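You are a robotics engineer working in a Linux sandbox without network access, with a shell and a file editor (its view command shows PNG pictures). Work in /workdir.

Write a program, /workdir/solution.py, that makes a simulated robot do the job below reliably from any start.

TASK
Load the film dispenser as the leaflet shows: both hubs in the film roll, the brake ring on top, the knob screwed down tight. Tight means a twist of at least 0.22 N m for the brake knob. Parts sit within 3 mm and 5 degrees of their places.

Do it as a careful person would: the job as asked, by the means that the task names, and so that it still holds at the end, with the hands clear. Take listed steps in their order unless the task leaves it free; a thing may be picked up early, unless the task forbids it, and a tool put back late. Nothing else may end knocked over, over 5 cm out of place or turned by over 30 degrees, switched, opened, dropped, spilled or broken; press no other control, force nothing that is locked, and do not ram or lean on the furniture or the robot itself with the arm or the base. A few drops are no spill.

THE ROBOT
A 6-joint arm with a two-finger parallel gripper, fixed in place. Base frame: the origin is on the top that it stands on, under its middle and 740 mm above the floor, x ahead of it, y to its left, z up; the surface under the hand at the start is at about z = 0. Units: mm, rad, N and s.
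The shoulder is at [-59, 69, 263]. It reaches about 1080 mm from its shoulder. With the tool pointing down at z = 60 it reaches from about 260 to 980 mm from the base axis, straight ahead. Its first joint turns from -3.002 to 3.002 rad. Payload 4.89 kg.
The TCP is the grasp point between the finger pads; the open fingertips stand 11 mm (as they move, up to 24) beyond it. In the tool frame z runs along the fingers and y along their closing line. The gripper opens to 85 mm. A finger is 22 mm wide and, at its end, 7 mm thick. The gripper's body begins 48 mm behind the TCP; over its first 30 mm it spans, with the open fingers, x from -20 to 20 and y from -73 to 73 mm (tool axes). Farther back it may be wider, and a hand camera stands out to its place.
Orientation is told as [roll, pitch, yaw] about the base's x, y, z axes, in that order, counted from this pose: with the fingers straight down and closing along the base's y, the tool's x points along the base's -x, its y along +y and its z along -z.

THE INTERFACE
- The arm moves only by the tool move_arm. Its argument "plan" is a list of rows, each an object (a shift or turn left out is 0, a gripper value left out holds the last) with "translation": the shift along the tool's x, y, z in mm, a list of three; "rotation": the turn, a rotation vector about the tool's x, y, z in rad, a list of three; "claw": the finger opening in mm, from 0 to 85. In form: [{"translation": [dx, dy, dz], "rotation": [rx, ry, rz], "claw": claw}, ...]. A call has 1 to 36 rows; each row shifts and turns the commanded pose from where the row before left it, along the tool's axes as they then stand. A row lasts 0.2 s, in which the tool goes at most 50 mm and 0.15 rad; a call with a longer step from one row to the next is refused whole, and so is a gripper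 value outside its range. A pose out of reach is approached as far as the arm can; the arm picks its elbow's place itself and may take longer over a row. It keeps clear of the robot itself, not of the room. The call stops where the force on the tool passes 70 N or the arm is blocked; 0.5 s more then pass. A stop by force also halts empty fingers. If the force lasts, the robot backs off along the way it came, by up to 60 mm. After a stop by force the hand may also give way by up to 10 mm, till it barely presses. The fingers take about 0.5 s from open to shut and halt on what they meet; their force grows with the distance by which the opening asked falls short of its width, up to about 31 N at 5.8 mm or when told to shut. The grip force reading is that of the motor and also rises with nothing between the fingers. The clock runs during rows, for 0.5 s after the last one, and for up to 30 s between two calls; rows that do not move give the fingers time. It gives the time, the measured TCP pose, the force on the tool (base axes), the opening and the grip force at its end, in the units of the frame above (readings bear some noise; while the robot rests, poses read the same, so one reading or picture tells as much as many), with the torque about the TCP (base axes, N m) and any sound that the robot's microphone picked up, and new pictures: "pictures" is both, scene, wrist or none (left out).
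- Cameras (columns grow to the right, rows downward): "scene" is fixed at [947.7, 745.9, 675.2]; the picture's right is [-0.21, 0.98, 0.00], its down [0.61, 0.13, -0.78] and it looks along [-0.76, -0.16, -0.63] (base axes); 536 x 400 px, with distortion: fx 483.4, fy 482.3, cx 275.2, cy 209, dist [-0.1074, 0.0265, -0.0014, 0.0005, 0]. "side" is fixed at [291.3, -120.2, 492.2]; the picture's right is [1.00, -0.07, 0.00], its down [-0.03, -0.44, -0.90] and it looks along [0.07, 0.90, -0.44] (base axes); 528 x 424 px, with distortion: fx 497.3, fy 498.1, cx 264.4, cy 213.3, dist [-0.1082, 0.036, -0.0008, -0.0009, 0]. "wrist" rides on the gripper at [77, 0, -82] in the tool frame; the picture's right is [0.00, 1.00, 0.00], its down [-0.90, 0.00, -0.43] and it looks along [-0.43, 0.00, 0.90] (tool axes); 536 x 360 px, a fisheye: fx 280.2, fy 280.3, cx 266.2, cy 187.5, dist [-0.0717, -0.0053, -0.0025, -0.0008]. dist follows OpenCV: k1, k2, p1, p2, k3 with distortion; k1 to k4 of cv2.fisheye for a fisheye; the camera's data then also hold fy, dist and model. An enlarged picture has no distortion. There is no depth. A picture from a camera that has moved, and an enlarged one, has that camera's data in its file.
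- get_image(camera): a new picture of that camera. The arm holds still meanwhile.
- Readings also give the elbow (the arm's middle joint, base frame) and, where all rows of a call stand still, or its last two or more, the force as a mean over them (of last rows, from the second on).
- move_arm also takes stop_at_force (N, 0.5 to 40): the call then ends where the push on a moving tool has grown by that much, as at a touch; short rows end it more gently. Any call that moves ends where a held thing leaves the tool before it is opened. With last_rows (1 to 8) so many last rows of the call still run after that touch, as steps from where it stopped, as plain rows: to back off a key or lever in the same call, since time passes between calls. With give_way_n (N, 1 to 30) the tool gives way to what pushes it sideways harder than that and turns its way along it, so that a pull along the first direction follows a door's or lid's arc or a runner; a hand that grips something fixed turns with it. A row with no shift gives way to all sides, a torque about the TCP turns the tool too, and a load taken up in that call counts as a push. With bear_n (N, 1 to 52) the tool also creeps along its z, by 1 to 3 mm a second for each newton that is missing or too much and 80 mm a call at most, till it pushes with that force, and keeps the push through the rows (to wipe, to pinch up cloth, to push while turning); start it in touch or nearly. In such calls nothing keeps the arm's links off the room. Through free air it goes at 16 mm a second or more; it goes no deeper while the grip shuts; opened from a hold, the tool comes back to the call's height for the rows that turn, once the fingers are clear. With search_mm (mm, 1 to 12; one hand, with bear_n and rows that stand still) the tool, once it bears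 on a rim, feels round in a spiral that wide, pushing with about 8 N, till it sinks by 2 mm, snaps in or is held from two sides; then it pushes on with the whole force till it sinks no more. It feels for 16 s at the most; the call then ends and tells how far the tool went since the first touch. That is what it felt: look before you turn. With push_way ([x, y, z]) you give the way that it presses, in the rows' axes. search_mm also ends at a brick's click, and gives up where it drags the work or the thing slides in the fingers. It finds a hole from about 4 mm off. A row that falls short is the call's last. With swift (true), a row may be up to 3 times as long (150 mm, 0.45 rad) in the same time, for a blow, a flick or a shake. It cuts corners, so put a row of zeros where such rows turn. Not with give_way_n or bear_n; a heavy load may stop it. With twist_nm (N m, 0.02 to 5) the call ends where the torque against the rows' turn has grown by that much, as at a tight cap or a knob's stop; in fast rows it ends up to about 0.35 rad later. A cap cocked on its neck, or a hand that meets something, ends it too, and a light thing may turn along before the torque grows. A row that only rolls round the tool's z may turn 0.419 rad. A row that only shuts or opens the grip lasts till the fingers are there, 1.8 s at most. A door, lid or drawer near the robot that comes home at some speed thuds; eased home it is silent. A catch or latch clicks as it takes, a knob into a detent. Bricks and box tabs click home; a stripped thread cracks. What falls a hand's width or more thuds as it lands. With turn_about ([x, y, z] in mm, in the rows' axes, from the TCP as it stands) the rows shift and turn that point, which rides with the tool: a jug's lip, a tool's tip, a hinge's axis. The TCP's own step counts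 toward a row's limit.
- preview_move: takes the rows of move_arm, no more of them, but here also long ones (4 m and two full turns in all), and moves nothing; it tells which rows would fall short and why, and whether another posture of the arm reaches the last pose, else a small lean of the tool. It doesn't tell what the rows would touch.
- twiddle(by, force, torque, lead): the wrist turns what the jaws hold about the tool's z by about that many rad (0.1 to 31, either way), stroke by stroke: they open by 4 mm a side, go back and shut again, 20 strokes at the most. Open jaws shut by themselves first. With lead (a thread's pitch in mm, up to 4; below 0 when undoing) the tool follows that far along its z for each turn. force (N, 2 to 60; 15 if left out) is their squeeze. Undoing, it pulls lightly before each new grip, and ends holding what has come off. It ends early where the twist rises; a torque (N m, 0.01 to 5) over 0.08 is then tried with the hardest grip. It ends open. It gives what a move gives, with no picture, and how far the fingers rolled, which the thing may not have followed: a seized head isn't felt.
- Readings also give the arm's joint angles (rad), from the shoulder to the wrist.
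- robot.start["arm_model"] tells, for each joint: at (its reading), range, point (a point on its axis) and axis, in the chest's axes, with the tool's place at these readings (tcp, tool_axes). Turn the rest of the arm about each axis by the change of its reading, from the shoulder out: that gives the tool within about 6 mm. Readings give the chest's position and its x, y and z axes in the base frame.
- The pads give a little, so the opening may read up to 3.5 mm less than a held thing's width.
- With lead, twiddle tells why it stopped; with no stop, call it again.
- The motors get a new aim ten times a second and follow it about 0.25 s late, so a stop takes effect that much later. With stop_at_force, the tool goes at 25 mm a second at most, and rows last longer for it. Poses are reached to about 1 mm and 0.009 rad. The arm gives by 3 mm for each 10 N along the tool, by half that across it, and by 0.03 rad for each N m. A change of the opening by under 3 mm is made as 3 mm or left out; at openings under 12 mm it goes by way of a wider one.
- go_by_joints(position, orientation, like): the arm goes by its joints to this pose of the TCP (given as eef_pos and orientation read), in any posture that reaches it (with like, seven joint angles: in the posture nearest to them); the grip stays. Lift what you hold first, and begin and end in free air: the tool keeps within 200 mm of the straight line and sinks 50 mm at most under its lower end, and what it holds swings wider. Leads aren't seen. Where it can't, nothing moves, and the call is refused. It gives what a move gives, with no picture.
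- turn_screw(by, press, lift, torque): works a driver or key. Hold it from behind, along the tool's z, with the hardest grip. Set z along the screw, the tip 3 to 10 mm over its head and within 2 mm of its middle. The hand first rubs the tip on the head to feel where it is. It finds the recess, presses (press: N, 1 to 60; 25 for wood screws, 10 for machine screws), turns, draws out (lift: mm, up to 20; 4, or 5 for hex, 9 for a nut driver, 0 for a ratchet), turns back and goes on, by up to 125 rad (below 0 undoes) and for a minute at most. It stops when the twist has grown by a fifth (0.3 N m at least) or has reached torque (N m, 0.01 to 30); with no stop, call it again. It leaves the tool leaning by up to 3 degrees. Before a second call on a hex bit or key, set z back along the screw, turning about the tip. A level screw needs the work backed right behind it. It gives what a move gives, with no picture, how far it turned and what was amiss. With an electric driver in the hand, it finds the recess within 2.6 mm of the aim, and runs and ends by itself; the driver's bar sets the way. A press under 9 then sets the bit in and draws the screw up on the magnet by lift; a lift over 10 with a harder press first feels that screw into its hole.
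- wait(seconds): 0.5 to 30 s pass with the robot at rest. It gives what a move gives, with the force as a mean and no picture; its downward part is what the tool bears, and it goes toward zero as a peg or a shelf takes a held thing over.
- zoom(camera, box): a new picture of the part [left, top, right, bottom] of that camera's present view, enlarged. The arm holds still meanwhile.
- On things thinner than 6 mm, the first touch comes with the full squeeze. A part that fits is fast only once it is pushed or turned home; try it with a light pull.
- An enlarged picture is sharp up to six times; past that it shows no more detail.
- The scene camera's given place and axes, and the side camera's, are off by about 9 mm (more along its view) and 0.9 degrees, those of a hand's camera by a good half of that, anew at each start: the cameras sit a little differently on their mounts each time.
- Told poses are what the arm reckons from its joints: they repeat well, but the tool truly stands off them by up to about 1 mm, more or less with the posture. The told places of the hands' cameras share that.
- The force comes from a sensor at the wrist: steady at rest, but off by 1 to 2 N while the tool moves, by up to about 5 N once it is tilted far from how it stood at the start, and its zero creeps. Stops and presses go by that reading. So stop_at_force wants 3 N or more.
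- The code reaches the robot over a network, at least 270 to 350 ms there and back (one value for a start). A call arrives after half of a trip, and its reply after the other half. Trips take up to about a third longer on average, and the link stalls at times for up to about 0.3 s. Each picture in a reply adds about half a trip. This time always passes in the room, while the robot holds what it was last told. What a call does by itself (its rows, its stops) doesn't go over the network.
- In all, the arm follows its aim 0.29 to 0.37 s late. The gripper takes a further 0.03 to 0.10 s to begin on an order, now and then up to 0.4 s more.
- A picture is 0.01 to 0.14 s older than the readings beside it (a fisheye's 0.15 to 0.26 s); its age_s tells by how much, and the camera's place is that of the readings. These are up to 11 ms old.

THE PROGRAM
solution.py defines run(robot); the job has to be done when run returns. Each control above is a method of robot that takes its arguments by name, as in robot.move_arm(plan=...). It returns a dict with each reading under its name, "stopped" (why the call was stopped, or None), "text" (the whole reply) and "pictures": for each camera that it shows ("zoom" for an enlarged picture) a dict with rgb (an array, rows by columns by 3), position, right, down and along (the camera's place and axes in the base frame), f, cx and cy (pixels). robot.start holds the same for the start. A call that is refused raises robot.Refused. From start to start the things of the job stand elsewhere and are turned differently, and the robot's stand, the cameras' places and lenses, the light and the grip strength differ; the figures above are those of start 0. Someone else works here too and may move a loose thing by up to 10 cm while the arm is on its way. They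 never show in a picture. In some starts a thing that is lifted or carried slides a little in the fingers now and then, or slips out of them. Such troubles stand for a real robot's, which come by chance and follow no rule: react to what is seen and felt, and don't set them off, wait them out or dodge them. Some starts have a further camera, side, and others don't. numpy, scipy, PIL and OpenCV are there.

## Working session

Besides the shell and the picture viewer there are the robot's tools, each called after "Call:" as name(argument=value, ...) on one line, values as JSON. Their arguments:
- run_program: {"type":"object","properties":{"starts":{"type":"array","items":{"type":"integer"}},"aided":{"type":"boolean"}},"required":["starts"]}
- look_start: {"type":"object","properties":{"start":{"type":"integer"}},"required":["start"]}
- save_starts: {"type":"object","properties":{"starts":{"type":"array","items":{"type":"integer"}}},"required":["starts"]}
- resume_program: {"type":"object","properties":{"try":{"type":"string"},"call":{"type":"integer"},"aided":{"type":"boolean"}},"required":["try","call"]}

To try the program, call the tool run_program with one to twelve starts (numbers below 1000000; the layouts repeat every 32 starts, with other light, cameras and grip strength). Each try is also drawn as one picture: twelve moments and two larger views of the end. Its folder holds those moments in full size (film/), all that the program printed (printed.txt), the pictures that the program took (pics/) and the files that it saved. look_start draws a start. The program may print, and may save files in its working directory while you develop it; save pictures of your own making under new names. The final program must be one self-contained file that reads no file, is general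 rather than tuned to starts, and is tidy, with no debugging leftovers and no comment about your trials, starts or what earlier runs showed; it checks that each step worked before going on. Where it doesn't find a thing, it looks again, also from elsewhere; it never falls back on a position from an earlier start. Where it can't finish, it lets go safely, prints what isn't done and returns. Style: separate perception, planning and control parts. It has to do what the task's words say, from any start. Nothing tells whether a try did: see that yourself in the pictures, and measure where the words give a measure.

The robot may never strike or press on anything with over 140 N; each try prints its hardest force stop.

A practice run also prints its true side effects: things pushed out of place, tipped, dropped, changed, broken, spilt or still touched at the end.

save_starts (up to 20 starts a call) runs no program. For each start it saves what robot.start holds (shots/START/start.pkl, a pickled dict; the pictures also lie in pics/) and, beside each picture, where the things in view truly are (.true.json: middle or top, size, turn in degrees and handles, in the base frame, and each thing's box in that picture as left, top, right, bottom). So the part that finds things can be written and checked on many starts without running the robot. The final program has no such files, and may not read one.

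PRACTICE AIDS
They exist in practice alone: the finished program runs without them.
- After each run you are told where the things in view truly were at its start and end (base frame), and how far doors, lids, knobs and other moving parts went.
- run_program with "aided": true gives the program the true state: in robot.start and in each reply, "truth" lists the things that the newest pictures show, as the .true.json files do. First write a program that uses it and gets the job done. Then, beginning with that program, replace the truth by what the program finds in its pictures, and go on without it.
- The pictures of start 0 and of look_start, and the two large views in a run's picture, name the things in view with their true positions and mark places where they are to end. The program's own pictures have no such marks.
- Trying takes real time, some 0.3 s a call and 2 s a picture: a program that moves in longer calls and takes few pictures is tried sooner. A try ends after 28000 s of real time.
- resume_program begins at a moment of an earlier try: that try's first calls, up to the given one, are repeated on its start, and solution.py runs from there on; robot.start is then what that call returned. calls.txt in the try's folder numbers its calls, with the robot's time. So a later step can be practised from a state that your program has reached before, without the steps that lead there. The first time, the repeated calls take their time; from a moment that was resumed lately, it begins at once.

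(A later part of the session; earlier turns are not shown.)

```bash
cd /workdir && cat dev/src/04_eyes.py
```

```text
class Eyes:
    """Takes pictures and finds things in them. Positions come from the wrist camera; fixed cameras give hints."""

    def __init__(self, robot, arm, room):
        self.robot, self.arm, self.room = robot, arm, room
        self.fixed = [camera for camera in robot.start["pictures"] if camera != "wrist"]
        self.finder = View(robot.start["pictures"]["wrist"])
        self.mount = np.linalg.inv(arm.pose) @ self.finder.told
        self.mount_error = np.eye(4)
        self.standing = (15, 15, 15, 0.03, 0.03, 0.3)      # loose until the mount is calibrated

    def blockers(self, subject):
        return self.room.blockers(subject) + self.arm.blockers(subject)

    def wrist_view(self, picture, subject):
        view = View(picture, self.mount_error)
        view.blockers = self.blockers(subject)
        return view

    def wide(self, camera="wrist", subject=None):
        picture = self.robot.get_image(camera=camera)["pictures"][camera]
        if camera == "wrist":
            return self.wrist_view(picture, subject)
        view = View(picture)
        view.blockers = self.room.blockers(subject)
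        return view

    def close_up(self, subject, points, margin):
        """An enlarged wrist picture of the points and a margin round them; None if they are out of view."""
        self.finder.pose = self.arm.pose @ self.mount @ self.mount_error
        pixels = self.finder.project(points)
        pixels = pixels[self.finder.holds(pixels)]
        if len(pixels) < len(points) / 3:
            return None
        border = margin * self.finder.scale(points.mean(axis=0)) + 8
        corners = np.clip([pixels.min(axis=0) - border, pixels.max(axis=0) + border], 0, self.finder.shape)
        reply = self.robot.zoom(camera="wrist", box=corners.astype(int).ravel().tolist())
        return self.wrist_view(reply["pictures"]["zoom"], subject)

    def confirm(self, thing, pose, reach, least=LIKELY):
        """The thing's pose if it is seen within reach of this one, else None."""
        view = self.close_up(thing, apply(pose, thing.points), reach)
        if view is None:
            return None
        search = OutlineSearch(view, reach * view.scale(point_of(pose, thing.middle)))
        slack = LYING if thing in PARTS and tilt_of(pose) > 0.02 else self.standing
        found = max(match(thing, guess, view, slack) for guess in (pose, search.slide(thing, pose)[1]))
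        return found.pose if found.merit > least else None

    def gone(self):
        """The things whose places are in plain sight from here, but which are not there."""
        view, gone = self.wide(), []
        for thing, pose in self.room.places.items():
            view.blockers = self.blockers(thing)
            in_sight = unit(pose[:3, 3] - view.eye) @ view.pose[:3, 2] > 0.7 and share_in_sight(thing, pose, view) > 0.7
            if in_sight and colour_share(thing, pose, view) < 0.4 and self.confirm(thing, pose, 10, POOR) is None:
                gone.append(thing)
        return gone

    def examine(self, thing, spot, reach=45.0):
        """The thing's pose if it lies within reach of the spot in any way, else None."""
        view = self.close_up(thing, spot + thing.size * np.vstack([np.eye(3), -np.eye(3)]), reach)
        if view is None:
            return None
        found = recognise(thing, view, spot, reach, self.room.floors_near(thing, spot), self.standing)
        return found.pose if found.merit > LIKELY else None

    def spots(self, thing, camera):
        spots = colour_spots(thing, self.wide(camera, thing))
        return spots[self.room.on_bench(spots)]

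    def scan(self, thing, *hints):
        """The thing's pose if it is seen from here, at a patch of its colour or at a hinted spot, else None."""
        spots = self.spots(thing, "wrist")
        for spot in (*spots[:1], *hints, *spots[1:3]):
            pose = self.examine(thing, spot)
            if pose is not None:
                return pose
        return None

    def on_spindle(self, part):
        """The part's pose if it is on the spindle at any height, else None."""
        for top in (part.seat + 9, SPINDLE_TOP):
            guesses = [frame(axes, self.room.spindle + height * UP)
                       for axes in attitudes(part, (0.0,)) for height in np.arange(part.seat, top, 4)]
            view = self.close_up(part, np.vstack([apply(guesses[end], part.points) for end in (0, -1)]), 8)
            if view is not None:
                found = max(matches(part, guesses, OutlineSearch(view, 0), (1, 1, 4, 0.01, 0.01, 0.3)))
                if found.merit > LIKELY:
                    return found.pose
        return None

    def in_hand(self, load):
        """The load with its pose in the fingers as now seen, or None."""
        part, pose = load.part, self.arm.pose @ load.pose
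        view = self.close_up(part, apply(pose, part.points), 12)
        slack = (3, 3, 3, 0.05, 0.05, 0.05)
        found = match(part, pose, view, slack)
        if found.merit < SURE:
            pads = fingertip(self.arm.opening) - 8
            slips = [self.arm.pose @ frame(turn("y", swing), (pads + sag) * UP) @ shifted(load.pose, -pads * UP)
                     for swing, sag in product(np.arange(-0.45, 0.5, 0.15), (0, 5, 10, 15, 20))]
            search = OutlineSearch(view, 12 * view.scale(pose[:3, 3]))
            found = max(found, *matches(part, slips, search, slack))
        return Load(part, np.linalg.inv(self.arm.pose) @ found.pose) if found.merit > LIKELY else None

    def calibrate(self, looks):
        """Find how the camera truly sits from (tool pose, seen dispenser pose) pairs.

        Gives the dispenser's pose, or None if the looks do not agree.
        """
        marks = np.vstack([DISPENSER.blocks[0].corners(), SPINDLE_TOP * UP, (0, 84, 130)])
        seen = [apply(np.linalg.inv(tool @ self.mount @ self.mount_error) @ pose, marks) for tool, pose in looks]

        def standing_at(x, y, z, yaw):
            return frame(turn("z", yaw), (x, y, z))

        def misfit(values):
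            mount, points = self.mount @ nudged(np.eye(4), values[:6]), apply(standing_at(*values[6:]), marks)
            misses = [(unit(apply(np.linalg.inv(tool @ mount), points)) - unit(sight)) * length(sight)[:, None]
                      for (tool, _), sight in zip(looks, seen)]
            return np.r_[np.ravel(misses), values[:3] / 15, values[3:6] / 0.02, values[8] / 0.5]

        first = looks[0][1]
        values = least_squares(misfit, np.r_[np.zeros(6), first[:2, 3], 0, bearing(first[:3, 0])], loss="soft_l1").x
        self.disagreement = np.sqrt(np.mean(misfit(values) ** 2))
        if self.disagreement > 0.7:
            return None
        self.mount_error, self.standing = nudged(np.eye(4), values[:6]), STANDING
        return standing_at(*values[6:])
```

```bash
cd /workdir && cat dev/src/05_plan.py
```

```text
# ======================================================================================
# Planning
# ======================================================================================

LEAST_GAP, GOOD_GAP = 3.0, 30.0
TIP_GAP = 2.0                # between the fingertips and what lies under them
ROOMY, SNUG = 22.0, 8.0      # how much wider than a part the fingers come round it
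STANDOFF = 55.0              # the last stretch to a grip, along the fingers
LIFT = 35.0                  # the height of a part's foot over the open bench,
HOVER = SPINDLE_TOP + 22     # and over everything on it


class Kinematics:
    """The arm's joints and links for given poses of the tool, from the model that the robot tells."""
    LINK_RADII = np.array([62, 62, 55, 40, 40, 40, 40, 55, 62, 62, 62, 62])

    def __init__(self, start):
        model = start["arm_model"]
        real = [index for index, axis in enumerate(model["axis"]) if any(axis)]
        point, axis, self.ranges = (np.array(model[key], float)[real] for key in ("point", "axis", "range"))
        self.shoulder = point[0] + start["chest position"]
        self.upper_arm, self.forearm = length(np.cross(np.diff(point[1:4], axis=0), axis[1]))
        self.offset = (point[4] - point[0]) @ axis[1]
        self.wrist = abs((point[5] - point[4]) @ axis[4])
        self.hand = (model["tcp"] - point[4]) @ axis[5]

    def solve(self, tools):
        """Joint angles (n x 6), how far they stay from their limits (n), and centres of the links (n x 12 x 3)."""
        along = tools[:, :3, 2]
        outer = tools[:, :3, 3] - self.hand * along - self.shoulder
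        radius = np.maximum(length(outer[:, :2]), self.offset)
        base = bearing(outer) - np.arcsin(self.offset / radius)
        ahead, aside = heading(base), heading(base + np.pi / 2)
        back = unit(np.cross(aside, along))
        inner = outer + self.wrist * back
        out, up = (inner * ahead).sum(axis=1), inner[:, 2]
        bend = np.arccos(np.clip((out ** 2 + up ** 2 - self.upper_arm ** 2 - self.forearm ** 2)
                                 / (2 * self.upper_arm * self.forearm), -1, 1))
        lift = np.arctan2(out, up) - np.arctan2(self.forearm * np.sin(bend), self.upper_arm + self.forearm * np.cos(bend))
        pitch = np.arctan2(-(along * ahead).sum(axis=1), -along[:, 2])
        roll = np.arctan2(-(back * tools[:, :3, 1]).sum(axis=1), (back * tools[:, :3, 0]).sum(axis=1))
        joints = np.column_stack([base, lift, bend, lift + bend - pitch, np.arccos((along * aside).sum(axis=1)), roll])
        spare = np.minimum(joints - self.ranges[:, 0], (self.ranges[:, 1] - joints) * (1, 1, 3, 1, 1, 1))
        spare = np.minimum(spare.min(axis=1), radius / self.offset - 1.1)
        elbow = self.upper_arm * (np.sin(lift)[:, None] * ahead + np.cos(lift)[:, None] * UP)
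        forearm = [elbow + share * (inner - self.offset * aside - elbow) for share in np.linspace(1, 0, 7)]
        elbow_joint = [elbow + share * self.offset * aside for share in (0.5, 1.0, 1.3)]
        return joints, spare, self.shoulder + np.stack([outer, inner, *forearm, *elbow_joint], axis=1)

    def along_upper_arm(self, links):
        """Points along the upper arm (n x 8 x 3), for links as solve gives them."""
        return links[:, [-2]] + np.linspace(0, 1, 8)[:, None] * (self.shoulder - links[:, [-4]])

    def roll(self, tool):
        return self.solve(tool[None])[0][0, 5]

    def within_reach(self, tool):
        """The pose, shifted towards the robot or away from it until the joints have room."""
        outward = heading(bearing(tool[:3, 3] - self.shoulder))
        steps = np.array(sorted(range(-200, 101, 10), key=abs))
        tools = shifted(tool, steps[:, None] * outward)
        return tools[np.minimum(self.solve(tools)[1], 0.2).argmax()]


class Room:
    """Where the leaflet, the dispenser and the loose parts were last seen."""

    def __init__(self):
        self.leaflet = None
        self.places = {}
        self.loaded = 0
        self.landmarks = {}      # where each thing was first seen: there the bench is sure to be

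    @property
    def stack(self):
        return dispenser_with(self.loaded)

    @property
    def spindle(self):
        return self.places[self.stack][:3, 3]

    @property
    def middle(self):
        return np.mean(list(self.landmarks.values()), axis=0)

    def note(self, thing, pose):
        spot = pose[:3, 3] * (1, 1, 0)
        self.landmarks.setdefault(thing.name, spot)
        self.places[thing] = pose if thing in PARTS else frame(turn("z", bearing(pose[:3, 0])), spot)

    def count_loaded(self, part):
        self.places.pop(part, None)
        pose = self.places.pop(self.stack)
        self.loaded += 1
        self.places[self.stack] = pose

    def fixtures(self):
        fixtures = [(block, np.eye(4)) for block in STAND]
        if self.leaflet is not None:
            card = Block(tuple(np.subtract(LEAFLET_CARD.low, 8)), tuple(np.add(LEAFLET_CARD.high, 8)))
            fixtures += [(card, self.leaflet @ LEAFLET_FACE), (LEAFLET_PROP, self.leaflet), (WALL, self.leaflet)]
        return fixtures

    def blockers(self, subject):
        blockers = [(solid, pose) for thing, pose in self.places.items() if thing is not subject for solid in thing.solids]
        blockers.append((Convex(STAND[0].corners()), np.eye(4)))
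        if self.leaflet is not None:
            blockers.append((Convex(LEAFLET_CARD.corners()), self.leaflet @ LEAFLET_FACE))
        return blockers

    def on_bench(self, points):
        return BENCH.distance(apply(np.linalg.inv(self.leaflet), points)) < 0

    def floors_near(self, thing, spot):
        """The heights of the surfaces that the thing may lie on near the spot."""
        if thing in PARTS and self.stack in self.places:
            local = point_of(np.linalg.inv(self.places[self.stack]), spot * (1, 1, 0))
            if DISPENSER.blocks[0].distance(local) < 30:
                return 0.0, PLATE_TOP
        return (0.0,)

    def clearance(self, points, part):
        """How far the points are from everything but that part."""
        blocks = self.fixtures() + [(block, pose) for thing, pose in self.places.items() if thing is not part
                                    for block in thing.blocks]
        return np.min([block.distance(apply(np.linalg.inv(pose), points)) for block, pose in blocks], axis=0)

    def free_spots(self, part, shoulder):
        """A few roomy places, far from the bench's edge and handy for the robot, each with how awkward it is."""
        marks = np.array(list(self.landmarks.values()))
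        spots = np.unique(np.round((marks[:, None, None] + marks[:, None] + marks).reshape(-1, 3) / 90) * 30, axis=0)
        unhandy = np.maximum(np.abs(length(spots[:, :2] - shoulder[:2]) - 560) - 100, 0)
        outward = np.maximum(-apply(np.linalg.inv(self.leaflet), spots)[:, 1] - 180, 0)
        cost = 0.005 * (unhandy + outward) - 0.01 * np.minimum(self.clearance(spots, part), 130)
        for _ in range(3):
            best = cost.argmin()
            yield spots[best], cost[best]
            cost[length(spots - spots[best]) < 70] += 10


@dataclass
class Pick:
    tool: np.ndarray             # where the fingers close
    width: float                 # of the part between them
    opening: float               # with which they come round it
    release_tilt: float = None   # the part's tilt when it is set down again; None if it goes on the spindle


def waist_grips(part, leans=np.linspace(-0.9, 0.9, 25)):
    """Tool poses in the part's frame that hold it deep by its waist."""
    radius, bottom, _ = part.waist
    grips = []
    for lean in leans:
        axes = tool_axes(0.0, lean)
        side = -1 if lean >= 0 else 1                  # the pad's lowest corner
        corner = (-side * PAD_HALF_WIDTH * max(0.0, 1 - abs(lean) / 0.6), 0, bottom + TIP_GAP)
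        grips.append(frame(axes, corner - axes @ (side * PAD_HALF_WIDTH, 0, fingertip(2 * radius))))
    return np.array(grips)


def girth_grips(part):
    """Tool poses in the part's frame that hold it across its widest band, from all sides."""
    radius, bottom, top = part.girth
    tip = fingertip(2 * radius)
    return np.array([frame(axes, (bottom + top) / 2 * UP - axes @ (x, 0, tip - depth))
                     for axes in tool_axes(0.0, all_round(48)) for x, depth in ((0, 11), (0, 6), (-6, 4), (6, 4))])


def backed_off(tools, distance=STANDOFF):
    return tools @ frame(origin=-distance * UP)


def upright(part, pose, up=UP):
    """The same pose, with a part whose ends are alike counted as the right way up."""
    return pose @ frame(turn("x", np.pi), 2 * part.middle) if part.reversible and pose[:3, 2] @ up < 0 else pose


def squared(pose):
    """The same pose of a round part, turned about its axis until its y axis is level."""
    return frame(turn("z", bearing(pose[:3, 2])) @ turn("y", tilt_of(pose)), pose[:3, 3])


def realigned(tool, before, after):
    """The tool pose that goes along with a round part from one pose to another, without turning about its axis."""
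    axes = Rotation.align_vectors([after[:3, 2]], [before[:3, 2]])[0].as_matrix()
    return frame(axes, after[:3, 3] - axes @ before[:3, 3]) @ tool


class Planner:
    """Chooses grips, viewpoints and routes that the arm can reach and that keep it clear of everything."""

    def __init__(self, kinematics, room, arm):
        self.kinematics, self.room, self.arm = kinematics, room, arm

    def gaps(self, tools, links, opening, load=None, places=None):
        """Clearance of each obstacle (rows) from the hand, the arm and the load at each pose (columns)."""
        hand = hand_model(round(opening))
        cargo = np.vstack([apply(load.pose, skin) for skin in load.part.skins]) if load else np.empty((0, 3))
        outer = np.vstack([hand.skin, hand.tips, cargo])
        backs = np.linalg.inv(tools)

        def from_links(block, back):
            return (block.distance(apply(back, links)) - Kinematics.LINK_RADII).min(axis=1)

        def from_hand(points):
            return np.min([block.distance(points).min(axis=1) for block in hand.blocks], axis=0)

        rows = [np.minimum(apply(tools, hand.skin)[..., 2].min(axis=1), (links[..., 2] - Kinematics.LINK_RADII).min(axis=1)),
                from_hand(apply(backs, self.kinematics.along_upper_arm(links))) - 65]
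        for block, pose in self.room.fixtures():
            back = np.linalg.inv(pose)
            row = from_links(block, back)
            near = block.distance(point_of(back @ tools, -60 * UP)) < 220
            row[near] = np.minimum(row[near], block.distance(apply(back @ tools[near], outer)).min(axis=1))
            rows.append(row)
        for thing, pose in (self.room.places if places is None else places).items():
            back = np.linalg.inv(pose)
            for block, skin in zip(thing.blocks, thing.skins):
                row = from_links(block, back)
                near = block.distance(point_of(back @ tools, -60 * UP)) < 220
                row[near] = np.min([row[near], from_hand(apply(backs[near] @ pose, skin)),
                                    block.distance(apply(back @ tools[near], cargo)).min(axis=1, initial=np.inf)], axis=0)
                rows.append(row)
        return np.array(rows)

    def cost(self, tools, opening, load=None, places=None):
        """How awkward each of the poses is; infinite where it cannot be taken."""
        flat = tools.reshape(-1, 4, 4)
        joints, spare, links = self.kinematics.solve(flat)
        usable = (spare > 0.1) & (flat[:, 2, 2] < -0.35)
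        gaps = self.gaps(flat[usable], links[usable], opening, load, places)
        cost = np.full(len(flat), np.inf)
        cost[usable] = np.where(gaps < LEAST_GAP, np.inf, 6 * np.maximum(1 - gaps / GOOD_GAP, 0) ** 3).sum(axis=0)
        cost += (4 * np.maximum(1 - spare / 0.6, 0) ** 2 + np.arccos(np.clip(-flat[:, 2, 2], -1, 1))
                 + 0.03 * np.abs(joints[:, 5] - self.kinematics.roll(self.arm.pose)))
        for failed in self.arm.missed:
            cost += 5 * (apart(flat, failed) < 70)
        return cost.reshape(tools.shape[:-2])

    def others(self, part):
        return {thing: pose for thing, pose in self.room.places.items() if thing is not part}

    def threading(self, part, grips):
        """For each grip and each yaw: the tool pose with the part on its seat, and the cost of getting it there."""
        tools = frame(turn("z", all_round(24)), self.room.spindle + part.seat * UP) @ grips[:, None]
        places = self.others(part)
        places[DISPENSER] = places.pop(self.room.stack)
        opening = 2 * part.waist[0] + 20
        hovers = self.hover(part, tools)
        cost = self.cost(tools, opening, places=places) + self.cost(hovers, opening, places=places)
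        cost += 0.006 * length((hovers - tools)[..., :2, 3] + (self.room.spindle - self.room.middle)[:2])   # not over the edge
        cost += self.cost(shifted(tools, (HOVER - part.seat) * UP), opening, places={})
        if part is KNOB:     # leave the wrist room for the first turn
            cost += 0.5 * np.abs(self.kinematics.solve(tools.reshape(-1, 4, 4))[0][:, 5] + 2).reshape(cost.shape)
        return tools, cost

    def hover(self, part, seated):
        """The pose above and beside the spindle from which the camera sees the dispenser past the held part."""
        above = shifted(seated, (HOVER - part.seat) * UP)
        camera, sight = point_of(above, WRIST_CAMERA), above[..., :3, :3] @ (-0.13, 0, 1)
        seen = camera + sight * (SPINDLE_TOP / 2 - camera[..., 2:]) / np.minimum(sight[..., 2:], -0.3)
        return shifted(above, (self.room.spindle - seen) * (1, 1, 0))

    def setting_down(self, part, grips, tilt, width):
        """For each grip and each way of resting the part on a free spot: the tool pose and its cost."""
        rests, costs = zip(*[(part.resting(axes @ turn("y", lean), spot), cost)
                             for spot, cost in self.room.free_spots(part, self.kinematics.shoulder)
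                             for lean in {tilt, -tilt} for axes in turn("z", all_round(8))])
        tools = np.array(rests) @ grips[:, None]
        return tools, self.gripping_cost(part, tools, width, width + ROOMY) + costs

    def gripping_cost(self, part, tools, width, opening):
        cost = np.full(tools.shape[:-2], np.inf)
        clear = apply(tools, hand_model(round(width)).tips)[..., 2].min(axis=-1) > 0.3
        cost[clear] = self.cost(tools[clear], opening, places=self.others(part)) + 5 * np.abs(tools[clear][:, 2, 1])
        clear = np.isfinite(cost)
        cost[clear] += self.cost(backed_off(tools[clear]), opening, places=self.others(part))
        return cost

    def best_pick(self, part, grips, width, opening, release):
        """The one of the grips that is handiest both to take and for what follows; None if there is none."""
        body = hand_model(round(width)).blocks[4:]
        skin = apply(np.linalg.inv(grips), np.vstack(part.skins))
        grips = grips[np.min([block.distance(skin).min(axis=1) for block in body], axis=0) > 0.5]
        pose = squared(upright(part, self.room.places[part]))
        tools = pose @ frame(turn("z", all_round(24 if abs(pose[2, 2]) > 0.53 else 2))) @ grips[:, None]
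        cost = self.gripping_cost(part, tools, width, opening)
        usable = np.isfinite(cost).any(axis=1)
        _, onward = (self.threading(part, grips[usable]) if release is None
                     else self.setting_down(part, grips[usable], release, width))
        cost[usable] += onward.min(axis=1, keepdims=True)
        return next((Pick(tool, width, opening, release) for tool in cheapest(tools, cost)), None)

    def pick(self, part):
        """How to take the part: for the spindle if it can be, else to set it down in a better way."""
        tilt = tilt_of(upright(part, self.room.places[part]))
        ways = [(girth_grips(part), part.girth, release) for release in part.releases if release < tilt - 0.3]
        ways.append((girth_grips(part), part.girth, tilt))
        if tilt < 1.0:
            for_spindle = waist_grips(part, [0.0]) if part is KNOB else waist_grips(part)
            ways = [(for_spindle, part.waist, None), (waist_grips(part), part.waist, 0.0)] + ways
        picks = (self.best_pick(part, grips, 2 * radius, 2 * radius + spare, release)
                 for spare, (grips, (radius, _, _), release) in product((ROOMY, SNUG), ways))
        return next(filter(None, picks), None)

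    def shoves(self, part):
        """Pairs of tool poses (from, to) for pushing the part into the open with shut fingers, the best first."""
        pose = self.room.places[part]
        middle, skin = point_of(pose, part.middle), apply(pose, np.vstack(part.skins))
        axes = tool_axes(all_round(16)[:, None], np.array([-0.5, 0.0, 0.5, 0.85, 1.15])).reshape(-1, 3, 3)
        tips = apply(frame(axes), hand_model(0).tips)
        lowest = tips[np.arange(len(axes)), tips[..., 2].argmin(axis=1)] - fingertip(0) * axes[..., 2]
        centred = frame(axes, middle * (1, 1, 0) + (skin[:, 2].min() + TIP_GAP - lowest) * UP - fingertip(0) * axes[..., 2])
        steps = np.arange(0, 51, 10.0)
        strokes, costs = [], []
        for way in heading(all_round(16)):
            gaps = np.array([self.room.clearance(skin + step * way + 5 * UP, part).min() for step in steps])
            tools = shifted(centred, (((skin - middle) @ way).min() - PAD_HALF_WIDTH - 3 + steps)[:, None, None] * way)
            cost = np.maximum.accumulate(self.cost(tools, 0, places=self.others(part))) + self.cost(backed_off(tools[0]), 0)
            cost[:, axes[..., 2] @ way < -0.1] = np.inf
            cost += (2 * way @ unit(middle - self.room.middle) - 0.3 * (np.minimum(gaps, GOOD_GAP) + steps))[:, None]
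            cost[(steps < 20) | (np.minimum.accumulate(gaps) < min(gaps[0], 0) - 4)] = np.inf
            strokes.append(np.stack(np.broadcast_arrays(tools[0], tools), axis=2))
            costs.append(cost)
        return cheapest(np.array(strokes), np.array(costs))

    def viewpoints(self, target, aim, lean=0.0, roll=None):
        """Poses that have the target at the point aim of the tool frame, near that lean and wrist roll if it can be."""
        leans = np.array([-0.6, -0.3, 0.0, 0.3, 0.6])[:, None]
        axes = tool_axes(all_round(24), leans)
        tools = frame(axes, target - axes @ np.array(aim, float))
        cost = self.cost(tools, self.arm.opening, self.arm.load) + 3 * np.abs(leans - lean)
        cost[self.lowest(tools) < HOVER] = np.inf
        if roll is not None:
            cost += np.abs(self.kinematics.solve(tools.reshape(-1, 4, 4))[0][:, 5] - roll).reshape(cost.shape)
        return cheapest(tools, cost)

    def lowest(self, tools):
        """The height of the lowest point of the fingers and their load."""
        points = hand_model(round(self.arm.opening)).tips
        if self.arm.load:
            points = np.vstack([points, apply(self.arm.load.pose, self.arm.load.part.points)])
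        return apply(tools, points)[..., 2].min(axis=-1)

    def sweep(self, start, end):
        """Closely spaced poses from one to the other, turning the way round that the wrist allows."""
        (first, last), _, _ = self.kinematics.solve(np.array([start, end]))
        allowed = (last[0] - first[0]) - (last[5] - first[5])
        swing = allowed + wrapped(yaw_of(end) - yaw_of(start) - allowed)
        rest = rotation_vector((turn("z", swing) @ start[:3, :3]).T @ end[:3, :3])
        shift = end[:3, 3] - start[:3, 3]
        count = int(max(length(shift) / 12, np.hypot(swing, length(rest)) / 0.045)) + 1
        shares = np.arange(1, count + 1)[:, None] / count
        return frame(turn("z", swing * shares[:, 0]) @ start[:3, :3] @ Rotation.from_rotvec(rest * shares).as_matrix(),
                     start[:3, 3] + shares * shift)

    def low_road(self, start, goal):
        """Corners that take a load towards the goal no higher than it has to be, for as far as there is ample room."""
        corners = [start]
        for height in (LIFT, LIFT + 50):
            first = self.at_least(corners[-1], height)
            way = self.at_least(np.concatenate([first[None], self.sweep(first, shifted(goal, (first - goal)[2, 3] * UP))]), height)
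            _, spare, links = self.kinematics.solve(way)
            gaps = self.gaps(way, links, self.arm.opening, self.arm.load)
            clear = (gaps > np.minimum(gaps[:, :1] - 2, 45)).all(axis=0) & (spare > min(spare[0] - 0.01, 0.2))
            corners += [first, way[np.cumprod(clear).sum() - 1]]
            if clear.all():
                break
        return corners[1:]

    def high_roads(self, start, goal):
        if length((goal - start)[:2, 3]) < 60:
            yield []
        for height, tuck in product((HOVER, 290, 350), (0, 60, 150)):
            ends = [self.at_least(pose, height) for pose in (start, goal)]
            radii = [length((pose[:3, 3] - self.kinematics.shoulder)[:2]) for pose in ends]
            ends = [self.kinematics.within_reach(self.at_radius(pose, radius + np.clip(500 - radius, -tuck, tuck)))
                    for pose, radius in zip(ends, radii)]
            yield ends
            way = self.sweep(*ends)
            for radius in (max(radii) + 20, 500):
                yield [ends[0], self.at_radius(way[len(way) // 2], radius), ends[1]]

    def roads(self, start, goal):
        """Lists of corners to pass on the way, the plainest first."""
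        if self.arm.load:
            low = self.low_road(start, goal)
            yield from (low + corners for corners in islice(self.high_roads(low[-1], goal), 4))
        yield from self.high_roads(start, goal)
        first, last = backed_off(start), backed_off(goal, 2 * STANDOFF)
        yield from ([first] + corners + [last] for corners in islice(self.high_roads(first, last), 4))

    def at_least(self, tools, height):
        """The poses, raised as far as is needed to have the fingers and their load that high."""
        return shifted(tools, np.maximum(height - self.lowest(tools), 0)[..., None] * UP)

    def at_radius(self, pose, radius):
        out = (pose[:3, 3] - self.kinematics.shoulder) * (1, 1, 0)
        return shifted(pose, radius * unit(out) - out)

    def routes(self, goal):
        """The clear ways from here to the goal, each as legs of closely spaced poses."""
        start = self.arm.pose
        for corners in self.roads(start, goal):
            legs = [self.sweep(a, b) for a, b in zip([start] + corners, corners + [goal]) if apart(a, b) > 0.5 or b is goal]
            tools = np.concatenate([start[None]] + legs)
            joints, spare, links = self.kinematics.solve(tools)
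            if spare.min() < min(0.06, spare[0] - 0.01) or np.abs(np.diff(joints[:, 5])).max() > 1:
                continue
            gaps = np.vstack([self.gaps(tools, links, self.arm.opening, self.arm.load), self.lowest(tools)])
            if (gaps.min(axis=1) > np.minimum(gaps[:, [0, -1]].min(axis=1), 17) - 2).all():
                yield legs


def cheapest(options, cost):
    """The few cheapest of the options that are possible at all."""
    order = np.argsort(cost, axis=None)[:4]
    return options[np.unravel_index(order[np.isfinite(cost.ravel()[order])], cost.shape)]
```

```bash
cd /workdir && cat dev/src/06_control.py; cat dev/x_drop.py dev/debug.py dev/build.sh dev/seg.sh dev/vl.py
```

```text
# ======================================================================================
# Control
# ======================================================================================

MOST_ROWS = 36


class Setback(Exception):
    """A step did not go as planned. The job looks again and goes on from what it finds."""


class Arm:
    """Moves the arm and the fingers, and keeps the latest readings."""
    GIVE = 0.15                  # mm for each newton across the tool

    def __init__(self, robot):
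        self.robot = robot
        self.load = None
        self.missed = []         # poses that it did not get to
        self.note(robot.start)

    def note(self, reply):
        """Take in a reply; gives why the call was stopped, if it was."""
        axes = Rotation.from_euler("xyz", reply["orientation"]).as_matrix() @ tool_axes(0.0, 0.0)
        self.pose = frame(axes, reply["eef_pos"])
        self.force = np.array(reply["force"])
        self.opening = float(np.clip(reply["grip_width"], 0, WIDEST_OPENING))
        if self.load and (self.opening < 12 or "left the tool" in (reply["stopped"] or "")):
            part, self.load = self.load.part, None
            raise Setback(f"the {part.name} left the fingers")
        return reply["stopped"]

    def blockers(self, subject):
        blockers = [(solid, self.pose) for solid in hand_model(round(self.opening)).solids]
        if self.load and self.load.part is not subject:
            blockers += [(solid, self.pose @ self.load.pose) for solid in self.load.part.solids]
        return blockers

    def rows(self, poses):
        poses = np.concatenate([self.pose[None], poses])
        return [{"translation": step[:3, 3].tolist(), "rotation": rotation_vector(step[:3, :3]).tolist()}
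                for step in np.linalg.inv(poses[:-1]) @ poses[1:]]

    def can_follow(self, legs):
        poses = [pose for leg in legs for pose in leg[::-(len(leg) // (MOST_ROWS // len(legs)) + 1)][::-1]]
        return "fall short" not in self.robot.preview_move(plan=self.rows(poses))["text"]

    def follow(self, poses, **guards):
        """Pass through the poses, one to a row; gives whether a guard or an obstacle stopped it."""
        rows = self.rows(poses)
        return any(self.note(self.robot.move_arm(plan=rows[first:first + MOST_ROWS], pictures="none", **guards))
                   for first in range(0, len(rows), MOST_ROWS))

    def slide(self, goal, step=20.0, **guards):
        """Go straight to the goal, so many millimetres to a row."""
        change = np.r_[(goal - self.pose)[:3, 3], rotation_vector(goal[:3, :3] @ self.pose[:3, :3].T)]
        count = int(max(length(change[:3]) / step, length(change[3:]) / 0.1)) + 1
        return self.follow([nudged(self.pose, change * (row + 1) / count) for row in range(count)], **guards)

    def set_opening(self, opening):
        if abs(opening - self.opening) > 3:
            self.note(self.robot.move_arm(plan=[{"claw": float(opening)}], pictures="none"))

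    def let_go(self):
        self.load = None
        self.set_opening(min(self.opening + 18, WIDEST_OPENING))

    def twiddle(self, angle, torque):
        """Turn what is between the fingers down its thread; gives whether the twist rose to the torque."""
        stop = self.note(self.robot.twiddle(by=angle, force=15, torque=torque, lead=THREAD_PITCH))
        if stop and "rose to the torque" not in stop:
            raise Setback(f"the turning ended early: {stop}")
        return bool(stop)

    def pause(self, seconds):
        self.note(self.robot.wait(seconds=seconds))


# ======================================================================================
# The job
# ======================================================================================

ATTEMPTS = 16                # for one part, counting each turning over and each new grip
SEAT_TOLERANCE = 3.0
AIMED_TWIST = 1.3 * TIGHT_TWIST
# (where the dispenser is to be in the tool frame, lean, wrist roll)
CALIBRATION_LOOKS = (((-25, 0, 240), 0.0, 1.8), ((10, 60, 190), 0.3, 0.6),
                     ((-30, -70, 250), -0.3, -0.6), ((0, 0, 180), 0.0, -1.8))


class Job:
    def __init__(self, robot):
        self.robot = robot
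        self.arm = Arm(robot)
        self.room = Room()
        self.eyes = Eyes(robot, self.arm, self.room)
        self.planner = Planner(Kinematics(robot.start), self.room, self.arm)
        self.taken_at = None         # where the fingers closed on the part that they hold
        self.release_tilt = None     # how it is to be set down, if not on the spindle
        self.free_force = None       # the force reading while it touches nothing else
        self.knob_tight = False

    def persist(self, step, *arguments):
        """Repeat the step until it says that it is done; gives whether it got there."""
        for _ in range(ATTEMPTS):
            try:
                if step(*arguments):
                    return True
            except (Setback, self.robot.Refused) as trouble:
                print(f"Setback: {trouble}.")
        return False

    # ---- moving about

    def travel(self, *goals):
        """Go to the first of the goals that has a clear route; the way down is looked at first, and felt for."""
        for goal in goals:
            legs = next(filter(self.arm.can_follow, self.planner.routes(goal)), None)
            if legs is not None:
                break
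            self.arm.missed.append(goal)
        else:
            raise Setback("there is no clear way to the next pose")
        low = self.planner.lowest(goal) < HOVER - 10
        brisk = [pose for leg in (legs[:-1] if low else legs) for pose in [*leg[2:-1:3], leg[-1], leg[-1]]]
        stopped = bool(brisk) and self.arm.follow(brisk)
        if low and not stopped:
            for thing in self.eyes.gone():
                self.locate(thing)
                raise Setback(f"the {thing.name} was not where it had been seen")
            stopped = self.arm.follow(self.planner.sweep(self.arm.pose, goal), stop_at_force=8)
        if stopped or apart(self.arm.pose, goal) > 12:
            self.arm.missed.append(goal)
            raise Setback("the arm did not get to its pose")

    def rise(self):
        if self.planner.lowest(self.arm.pose) < HOVER:
            self.arm.slide(self.planner.kinematics.within_reach(self.planner.at_least(self.arm.pose, HOVER)))

    def look_at(self, target, aim, lean=0.0, roll=None):
        if not self.arm.load and self.planner.lowest(self.arm.pose) > HOVER - 10:
            self.arm.set_opening(WIDEST_OPENING)
        self.travel(*self.planner.viewpoints(target, aim, lean, roll))

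    # ---- finding things

    def places_to_search(self, thing, last):
        """(target, wrist roll) for each further look: where it was, where the fixed cameras hint, then all over."""
        if last is not None:
            yield point_of(last, thing.middle), None
        for roll in (-1.5, 1.5):
            for camera in self.eyes.fixed:
                for spot in self.eyes.spots(thing, camera)[:2]:
                    yield spot, roll
            for x in (-350, 0, 350):
                yield point_of(self.room.leaflet, (x, -250 + 70 * roll, 0)), roll

    def locate(self, thing):
        last = self.room.places.pop(thing, None)
        pose = self.eyes.scan(thing)
        for target, roll in () if pose is not None else self.places_to_search(thing, last):
            try:
                self.look_at(target, (-70, 0, 250), roll=roll)
            except Setback:
                continue
            pose = self.eyes.scan(thing, target)
            if pose is not None:
                break
        if pose is None:
            raise Setback(f"the {thing.name} is nowhere to be seen")
        self.room.note(thing, pose)
        return pose

    def find_leaflet(self):
        """Place the leaflet, the one obstacle that the hand cannot simply pass over; if need be, look all round."""
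        found = max(find_leaflet(self.eyes.wide(camera)) for camera in self.eyes.fixed)
        below = np.multiply(self.robot.start["eef_pos"], (1, 1, 0))
        for roll in (2.4, 0.8, -0.8, -2.4):
            if found.merit > SURE:
                break
            self.look_at(below, (0, 0, 400), roll=roll)
            found = max(found, find_leaflet(self.eyes.wide()))
        if found.merit < LIKELY:
            raise Setback("the leaflet is nowhere to be seen")
        self.room.leaflet = found.pose
        return True

    def calibrate(self):
        """Find the dispenser and see it from several sides, which shows how the wrist camera truly sits."""
        stack = self.room.stack
        if stack not in self.room.places:
            self.locate(stack)
        looks = []
        for aim, lean, roll in CALIBRATION_LOOKS:
            before = self.room.places[stack]
            self.look_at(point_of(before, (0, 25, 60)), aim, lean, roll)
            pose = self.eyes.confirm(stack, before, 30)
            if pose is None:
                pose = self.locate(stack)
            self.room.note(stack, pose)
            if length(self.room.spindle - before[:3, 3]) > 35:
                looks.clear()
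            looks.append((self.arm.pose, pose))
        pose = self.eyes.calibrate(looks) if len(looks) == len(CALIBRATION_LOOKS) else None
        if pose is None:
            raise Setback("the looks at the dispenser do not agree")
        self.room.note(stack, pose)
        return True

    def survey(self):
        self.look_at(point_of(self.room.leaflet, (0, -80, 0)), (-20, 0, 420))
        found = find_leaflet(self.eyes.wide())
        if found.merit > SURE:
            self.room.leaflet = found.pose
        for part in PARTS:
            pose = self.eyes.scan(part)
            if pose is not None:
                self.room.note(part, pose)
        for part in PARTS:
            if part not in self.room.places:
                self.locate(part)
        return True

    def check_place(self, thing, tolerance):
        """See again just where the thing is, which has to be near where it was thought to be."""
        before = self.room.places[thing]
        pose = self.eyes.confirm(thing, before, 1.7 * tolerance)
        if pose is None:
            pose = self.eyes.examine(thing, point_of(before, thing.middle), 20)
        if pose is None:
            self.locate(thing)
        else:
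            self.room.note(thing, pose)
        axis = np.outer((0, thing.points[:, 2].max()), UP)
        if pose is None or length(apply(pose, axis) - apply(before, axis)).max() > tolerance:
            raise Setback(f"the {thing.name} was not where it had been seen")

    def inspect_spindle(self, part):
        """Note the part's pose if it is on the spindle."""
        self.look_at(self.room.spindle + (part.seat + part.middle[2]) * UP, (-10, 0, max(140, 230 - part.seat)), -0.3)
        self.room.places[part] = frame(origin=self.room.spindle + part.seat * UP)
        try:
            self.check_place(self.room.stack, 12)
        finally:
            del self.room.places[part]
        pose = self.eyes.on_spindle(part)
        if pose is not None:
            self.room.note(part, pose)

    # ---- handling a part

    def push_clear(self, part):
        """Push a hemmed-in part some way into the open, if that can be done."""
        for start, end in self.planner.shoves(part)[:1]:
            self.arm.set_opening(0)
            self.travel(backed_off(start))
            if self.arm.slide(start, 5, stop_at_force=4) or self.arm.slide(end, 4, stop_at_force=4):
                self.arm.missed.append(start)
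            self.arm.slide(backed_off(start), 10)

    def pick_up(self, part):
        pick = self.planner.pick(part)
        if pick is None:
            self.push_clear(part)
            self.locate(part)
            raise Setback(f"the fingers could not get round the {part.name}")
        planned_for = self.room.places[part]
        self.arm.set_opening(pick.opening)
        self.travel(backed_off(pick.tool))
        self.check_place(part, 12)
        tool = realigned(pick.tool, planned_for, self.room.places[part])
        self.arm.slide(backed_off(tool))
        if self.arm.slide(tool, 5, stop_at_force=6) and length((self.arm.pose - tool)[:3, 3]) > 3:
            self.arm.missed.append(tool)
            self.arm.slide(backed_off(tool))
            raise Setback(f"the hand met something on its way to the {part.name}")
        self.check_place(part, 4)
        self.free_force = self.arm.force
        self.arm.set_opening(0)
        pose = upright(part, self.room.places.pop(part), -self.arm.pose[:3, 2])
        if abs(self.arm.opening - pick.width) > 4.5:
            self.arm.set_opening(pick.opening)
            self.arm.slide(backed_off(tool))
            raise Setback(f"the fingers did not close on the {part.name} as they should")
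        self.arm.load = Load(part, np.linalg.inv(self.arm.pose) @ pose)
        self.taken_at, self.release_tilt = tool, pick.release_tilt

    def held_pose(self):
        return self.arm.pose @ self.arm.load.pose

    def set_down(self, part):
        """Rest the held part on a free spot of the bench, or else where it was taken."""
        grip = np.linalg.inv(self.arm.load.pose)
        grip = frame(turn("z", -yaw_of(grip))) @ grip
        tools = cheapest(*self.planner.setting_down(part, grip[None], self.release_tilt or 0.0, self.arm.opening))
        if not len(tools):
            self.arm.missed.append(self.taken_at)
        self.travel(*(shifted(tool, LIFT * UP) for tool in (*tools, self.taken_at)))
        self.arm.slide(shifted(self.arm.pose, -(LIFT + 4) * UP), 2.5, stop_at_force=4)
        self.room.note(part, self.held_pose())
        self.arm.let_go()
        self.arm.slide(backed_off(self.arm.pose))
        self.arm.pause(1.0)

    def with_foot_at(self, height):
        """The tool pose that has the held part upright on the spindle's axis."""
        return realigned(self.arm.pose, self.held_pose(), frame(origin=self.room.spindle + height * UP))

    def foot_height(self):
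        return self.held_pose()[2, 3] - self.room.spindle[2]

    def thread(self, part):
        """Bring the held part over the spindle and feel it onto the tip."""
        seated = cheapest(*self.planner.threading(part, np.linalg.inv(self.arm.load.pose)[None]))
        if not len(seated):
            self.release_tilt = 0.0
            raise Setback(f"the {part.name} cannot go on the spindle as it is held")
        self.travel(*self.planner.hover(part, seated))
        self.check_place(self.room.stack, 12)
        self.arm.slide(self.with_foot_at(HOVER))
        load = self.eyes.in_hand(self.arm.load)
        if load is None:
            self.arm.pause(0.5)
            self.release_tilt = 0.0
            raise Setback(f"it is not clear how the {part.name} sits in the fingers")
        self.arm.load = load
        if tilt_of(self.held_pose()) > 0.12:
            raise Setback(f"the {part.name} has turned in the fingers")
        self.arm.slide(self.with_foot_at(SPINDLE_TOP + 8), 5)
        self.free_force = self.arm.force
        self.arm.slide(self.with_foot_at(SPINDLE_TOP + 3), 2, stop_at_force=4)
        for force in (4, 10):
            self.arm.slide(self.with_foot_at(SPINDLE_TOP - 12), 2, stop_at_force=force)
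            if self.is_threaded(self.held_pose()):
                return
        self.arm.missed.append(self.with_foot_at(part.seat))
        self.rise()
        raise Setback(f"the {part.name} met the tip of the spindle")

    def heed_spindle(self):
        """Where the spindle pushes the held part sideways, correct the part's place in the fingers."""
        push = (self.arm.force - self.free_force) * (1, 1, 0)
        if length(push) > 2:
            held = frame(self.held_pose()[:3, :3], self.room.spindle + self.foot_height() * UP - Arm.GIVE * push)
            self.arm.load.pose = np.linalg.inv(self.arm.pose) @ held

    def push_home(self, part):
        """Take the held part down the spindle to its seat, pushing harder where it sticks."""
        forces, sticks = (6, 15, 30), 0
        while sticks < len(forces) and self.foot_height() > part.seat + 2:
            left = self.foot_height() - part.seat
            height, step = (max(left - 35, 6), 5) if left > 8 else (-4, 2)
            self.heed_spindle()
            self.arm.slide(self.with_foot_at(part.seat + height), step, stop_at_force=forces[sticks])
            sticks = sticks + 1 if self.foot_height() - part.seat > left - 1.5 else 0
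        self.arm.let_go()

    def screw_down(self):
        """Turn the knob, which rests on its thread, until the twist rises."""
        self.arm.load, self.knob_tight = None, False
        for angle in (2, 6, 12, 12, 12, 12):
            tight = self.arm.twiddle(angle, AIMED_TWIST)
            if self.arm.opening < 2 * KNOB.waist[0]:
                self.arm.set_opening(WIDEST_OPENING)
                raise Setback("the brake knob is no longer between the fingers")
            if tight:
                self.knob_tight = True
                return

    def load(self, part):
        """One round of work on the part; gives whether it was found finished."""
        if self.room.stack not in self.room.places:
            self.locate(self.room.stack)
        if not self.arm.load:
            if part not in self.room.places:
                self.rise()
                self.inspect_spindle(part)
            if part not in self.room.places:
                self.locate(part)
            if self.is_seated(part) and (part is not KNOB or self.knob_tight):
                self.room.count_loaded(part)
                return True
            self.pick_up(part)
        if not self.is_threaded(self.held_pose()):
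            self.arm.slide(self.planner.at_least(self.arm.pose, LIFT), 15)
            if self.release_tilt is not None:
                self.set_down(part)
                self.locate(part)
                return False
            self.thread(part)
        if part is KNOB:
            self.screw_down()
        else:
            self.push_home(part)
        return False

    def is_threaded(self, pose):
        x, y, z = pose[:3, 3] - self.room.spindle
        return np.hypot(x, y) < 3 and z < SPINDLE_TOP - 5 and tilt_of(pose) < 0.08

    def is_seated(self, part):
        pose = upright(part, self.room.places[part])
        return self.is_threaded(pose) and abs(pose[2, 3] - self.room.spindle[2] - part.seat) < SEAT_TOLERANCE

    def withdraw(self):
        """Leave the hand empty and above everything."""
        if self.arm.load:
            self.rise()
            self.set_down(self.arm.load.part)
        self.rise()
        return True

    def work(self):
        if all(self.persist(step) for step in (self.find_leaflet, self.calibrate, self.survey)):
            for part in PARTS:
                if not self.persist(self.load, part):
                    break
        self.persist(self.withdraw)
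        left = [part.name for part in PARTS[self.room.loaded:]]
        print("Not done: " + ", ".join(left) + "." if left else "The dispenser is loaded and its knob is tight.")


def run(robot):
    Job(robot).work()

_DROPPED=set(); _ih=Eyes.in_hand
def _in(s,load):
    job=_J[0]
    if load.part not in _DROPPED and load.part is not ROLL:
        _DROPPED.add(load.part); rng=np.random.default_rng(int(abs(job.arm.pose[0,3])*100))
        spot=point_of(job.room.places[job.room.stack],(rng.uniform(-35,35),rng.uniform(35,55),0))
        job.arm.slide(shifted(job.arm.pose,spot-job.room.spindle)); job.arm.let_go()
        raise Setback('TEST DROP '+load.part.name)
    return _ih(s,load)
Eyes.in_hand=_in


# ---------------- development recorder
import pickle as _pk, time as _time, traceback as _tb
np.set_printoptions(precision=1, suppress=True, linewidth=220)
import builtins as _bi
_OUT=[]
def _p(*a): _OUT.append(' '.join(' '.join(str(x).split()) for x in a))
def print(*a): _p('>>',*a); _bi.print('[%d]'%_J[0].robot.n,*a)
_LOG=[]; _TR={}; _J=[]; _BEST={}
_N={'film roll':'stretch film roll'}
class _Rec:
    def __init__(s,r): s._r=r; s.start=r.start; s.Refused=r.Refused; s.n=0; s.t=0
    def __getattr__(s,name):
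        f=getattr(s._r,name)
        def g(**k):
            r=f(**k); s.n+=1
            for t in r.get('truth') or []: _TR[t['name']]=t
            if 'eef_pos' in r and name not in('zoom','get_image'):
                s.t=r['time_s']
                ex=[l[:110] for l in r['text'].split('\n') if l.split(':')[0] not in("joints allow a turn about the tool's z of",'time_s','eef_pos','orientation','force','wrist_torque','grip_width','gripper_force','joint angles','elbow','chest position','chest axes','mean force')]
                ex=[e.split(':')[0]+' FORCE' if 'changed by as much' in e else e for e in ex]
                _p('    #%d'%s.n,name[:4],len(k.get('plan',[])),'t%.0f'%r['time_s'],np.array(r['eef_pos']),'F',r['force'],'Tz',r['wrist_torque'][2],'w',r['grip_width'],*ex)
            return r
        return g
_match=match
def match(thing,guess,view,slack):
    m=_match(thing,guess,view,slack)
    if id(view) not in _BEST:
        _BEST[id(view)]=e=dict(keep=view,name=thing.name,n=_J[0].room.loaded,merit=-1,call=_J[0].robot.n,pic=view.pic,vpose=view.pose,tool=_J[0].arm.pose,opening=_J[0].arm.opening,truth=dict(_TR),places={t.name:p for t,p in _J[0].room.places.items()}); _LOG.append(e)
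    e=_BEST[id(view)]
    if m.merit>e['merit']: e.update(merit=m.merit,pose=m.pose,guess=guess,slack=slack)
    return m
_vi=View.__init__
def _vinit(s,p,m=None): _vi(s,p,m); s.pic=p
View.__init__=_vinit
def _wrap(name):
    f=getattr(Eyes,name)
    def g(s,th,*a,**k):
        n0=len(_LOG); t=_time.process_time(); r=f(s,th,*a,**k); P=r; x=''
        if name=='in_hand':
            if r is not None: P=s.arm.pose@r.pose; x=f'slid {(r.pose-th.pose)[:3,3]} y {r.pose[1,3]:.1f} {np.degrees(r.pose[:3,2]-th.pose[:3,2])}'
            th=th.part
        if name=='confirm' and r is not None: x=f'moved {(r-a[0])[:3,3]}'
        if name=='on_spindle' and r is not None: x=f'off {r[:3,3]-s.room.spindle-th.seat*UP}'
        T=_TR.get(_N.get(th.name,th.name))
        if T and P is not None:
            c=(th.points.min(0)+th.points.max(0))/2 if th in PARTS else (0,27.5,80.4)
            x+=f" ERR {point_of(P,c)-T['centre']} tilt {T['tilt']}"
        elif T: x+=f" true {T['centre']} tilt {T['tilt']}"
        _p('  ',name,th.name,'log',len(_LOG)-1,'m %.2f'%(_LOG[-1]['merit'] if len(_LOG)>n0 else -1),None if P is None else f'{P[:3,3]} t{np.degrees(tilt_of(P)):.1f}',x,'%.1fs'%(_time.process_time()-t))
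        for e in _LOG[n0:]: e['keep']._gradients={}; e['keep'].__dict__.pop('tones',None); e['kind']=name
        return r
    setattr(Eyes,name,g)
for _n in('confirm','examine','on_spindle','in_hand'): _wrap(_n)
def _say(cls,name,after=None):
    f=getattr(cls,name)
    def g(s,*a,**k):
        if not after: _p(name.upper(),*[x.name for x in a if isinstance(x,Thing)])
        r=f(s,*a,**k)
        if after: _p(' ',name,after(s,r,*a))
        return r
    setattr(cls,name,g)
for _n in('locate','pick_up','thread','set_down','inspect_spindle','screw_down'): _say(Job,_n)
_say(Eyes,'calibrate',lambda s,r,*a:f'{s.mount_error[:3,3]} {rotation_vector(s.mount_error[:3,:3])*1000} {None if r is None else r[:3,3]} dis {s.disagreement:.2f}')
_say(Planner,'pick',lambda s,r,*a:r and f'lean {np.arcsin(r.tool[2,0]):.2f} roll {s.kinematics.roll(r.tool):.1f} w {r.width} release {r.release_tilt}')
_lg=Arm.let_go
def _let(s):
    if s.load: _p('  let_go foot %.1f'%((s.pose@s.load.pose)[2,3]-s.load.part.seat))
    _lg(s)
Arm.let_go=_let
_fl=find_leaflet
def find_leaflet(v):
    r=_fl(v); _p('  leaflet %.2f'%r.merit,r.pose[:2,3],np.degrees(bearing(r.pose[:3,0]))); return r
_WIDE=[]
_sp=Eyes.spots; _cs=colour_spots
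def colour_spots(th,v):
    _WIDE.append(dict(name=th.name,pic=v.pic,call=_J[0].robot.n,truth=dict(_TR))); return _cs(th,v)
def _spots(s,th,cam):
    r=_sp(s,th,cam); _p('  spots',cam,len(_WIDE)-1,r[:3].round(0).tolist()); return r
Eyes.spots=_spots
def _main(job): job.work()
def run(robot):
    job=Job(_Rec(robot)); _J.append(job)
    try: _main(job)
    except SystemExit: print("GAVE UP")
    finally:
        for e in _LOG: e.pop('keep')
        _pk.dump(_WIDE,open('wide.pkl','wb')); _pk.dump(_LOG,open('log.pkl','wb')); print('END t',job.robot.t); open('debug.txt','w').write('\n'.join(_OUT)+'\n')
_LOST=[0]; _loc=Job.locate
def _locate(s,th):
    try: return _loc(s,th)
    except Setback as e:
        _LOST[0]+='nowhere' in str(e)
        if _LOST[0]>2: raise SystemExit
        raise
Job.locate=_locate
cat /workdir/dev/src/*.py > /workdir/dev/sol.py
cp /workdir/dev/sol.py /workdir/solution.py
if [ "$1" != final ]; then cat /workdir/dev/debug.py $1 >> /workdir/solution.py; fi
# seg.sh RUN START FROM TO
awk -v a=$3 -v b=$4 '/^#[0-9]+ /{n=substr($1,2)+0} n>=a&&n<=b' /workdir/runs/$(printf %03d $1)_start$2/debug.txt | cut -c1-200
import sys,pickle,glob; sys.path.insert(0,'dev')
from sol import *
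from mont import mont
def thing_of(e): return dispenser_with(e['n']) if e['name']=='film dispenser' else [p for p in PARTS if p.name==e['name']][0]
def view_of(e):
    v=View(e['pic']); v.pose=e['vpose']; v.blockers=[(s,e['tool']) for s in hand_model(round(e['opening'])).solids]
    for n,p in e['places'].items():
        if n!=e['name']: v.blockers+=[(s,p) for s in thing_of(dict(name=n,n=e['n'])).solids]
    return v
def getlog(r):
    r,_,s=str(r).partition('.'); return pickle.load(open(glob.glob(f'runs/{int(r):03d}_start{s or "*"}')[0]+'/log.pkl','rb'))
def draw(e,label,pose=None):
    v=view_of(e); im=(255*(v.rgb/255.)**.6).astype(np.uint8)[:,:,::-1].copy()
    _,px,nr=outline(thing_of(e),e['pose'] if pose is None else pose,v,8)
    if len(px):
        o,f=edge_offsets(v,px,nr,3)
        for q,ok in zip(px,f&(abs(o)<1.5)): cv2.circle(im,tuple(np.round(q).astype(int)),2,(0,255,0) if ok else (255,0,255),-1)
    cv2.putText(im,label,(5,22),0,.7,(0,255,255),2); return im
def save(ims):
    k=6 if len(ims)>15 else 5 if len(ims)>8 else 4 if len(ims)>3 else len(ims); w=min(500,1900//k)
    cv2.imwrite('dev/a.png',mont(ims,k,w,w))
if __name__=='__main__':
    ims=[]
    for a in sys.argv[1:]:
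        r,_,ii=a.partition(':'); L=getlog(r)
        for i in (map(int,ii.split(',')) if ii else range(len(L))): e=L[i]; ims.append(draw(e,f"{r}:{i} {e.get('kind')} {e['merit']:.2f}"))
    save(ims)
```

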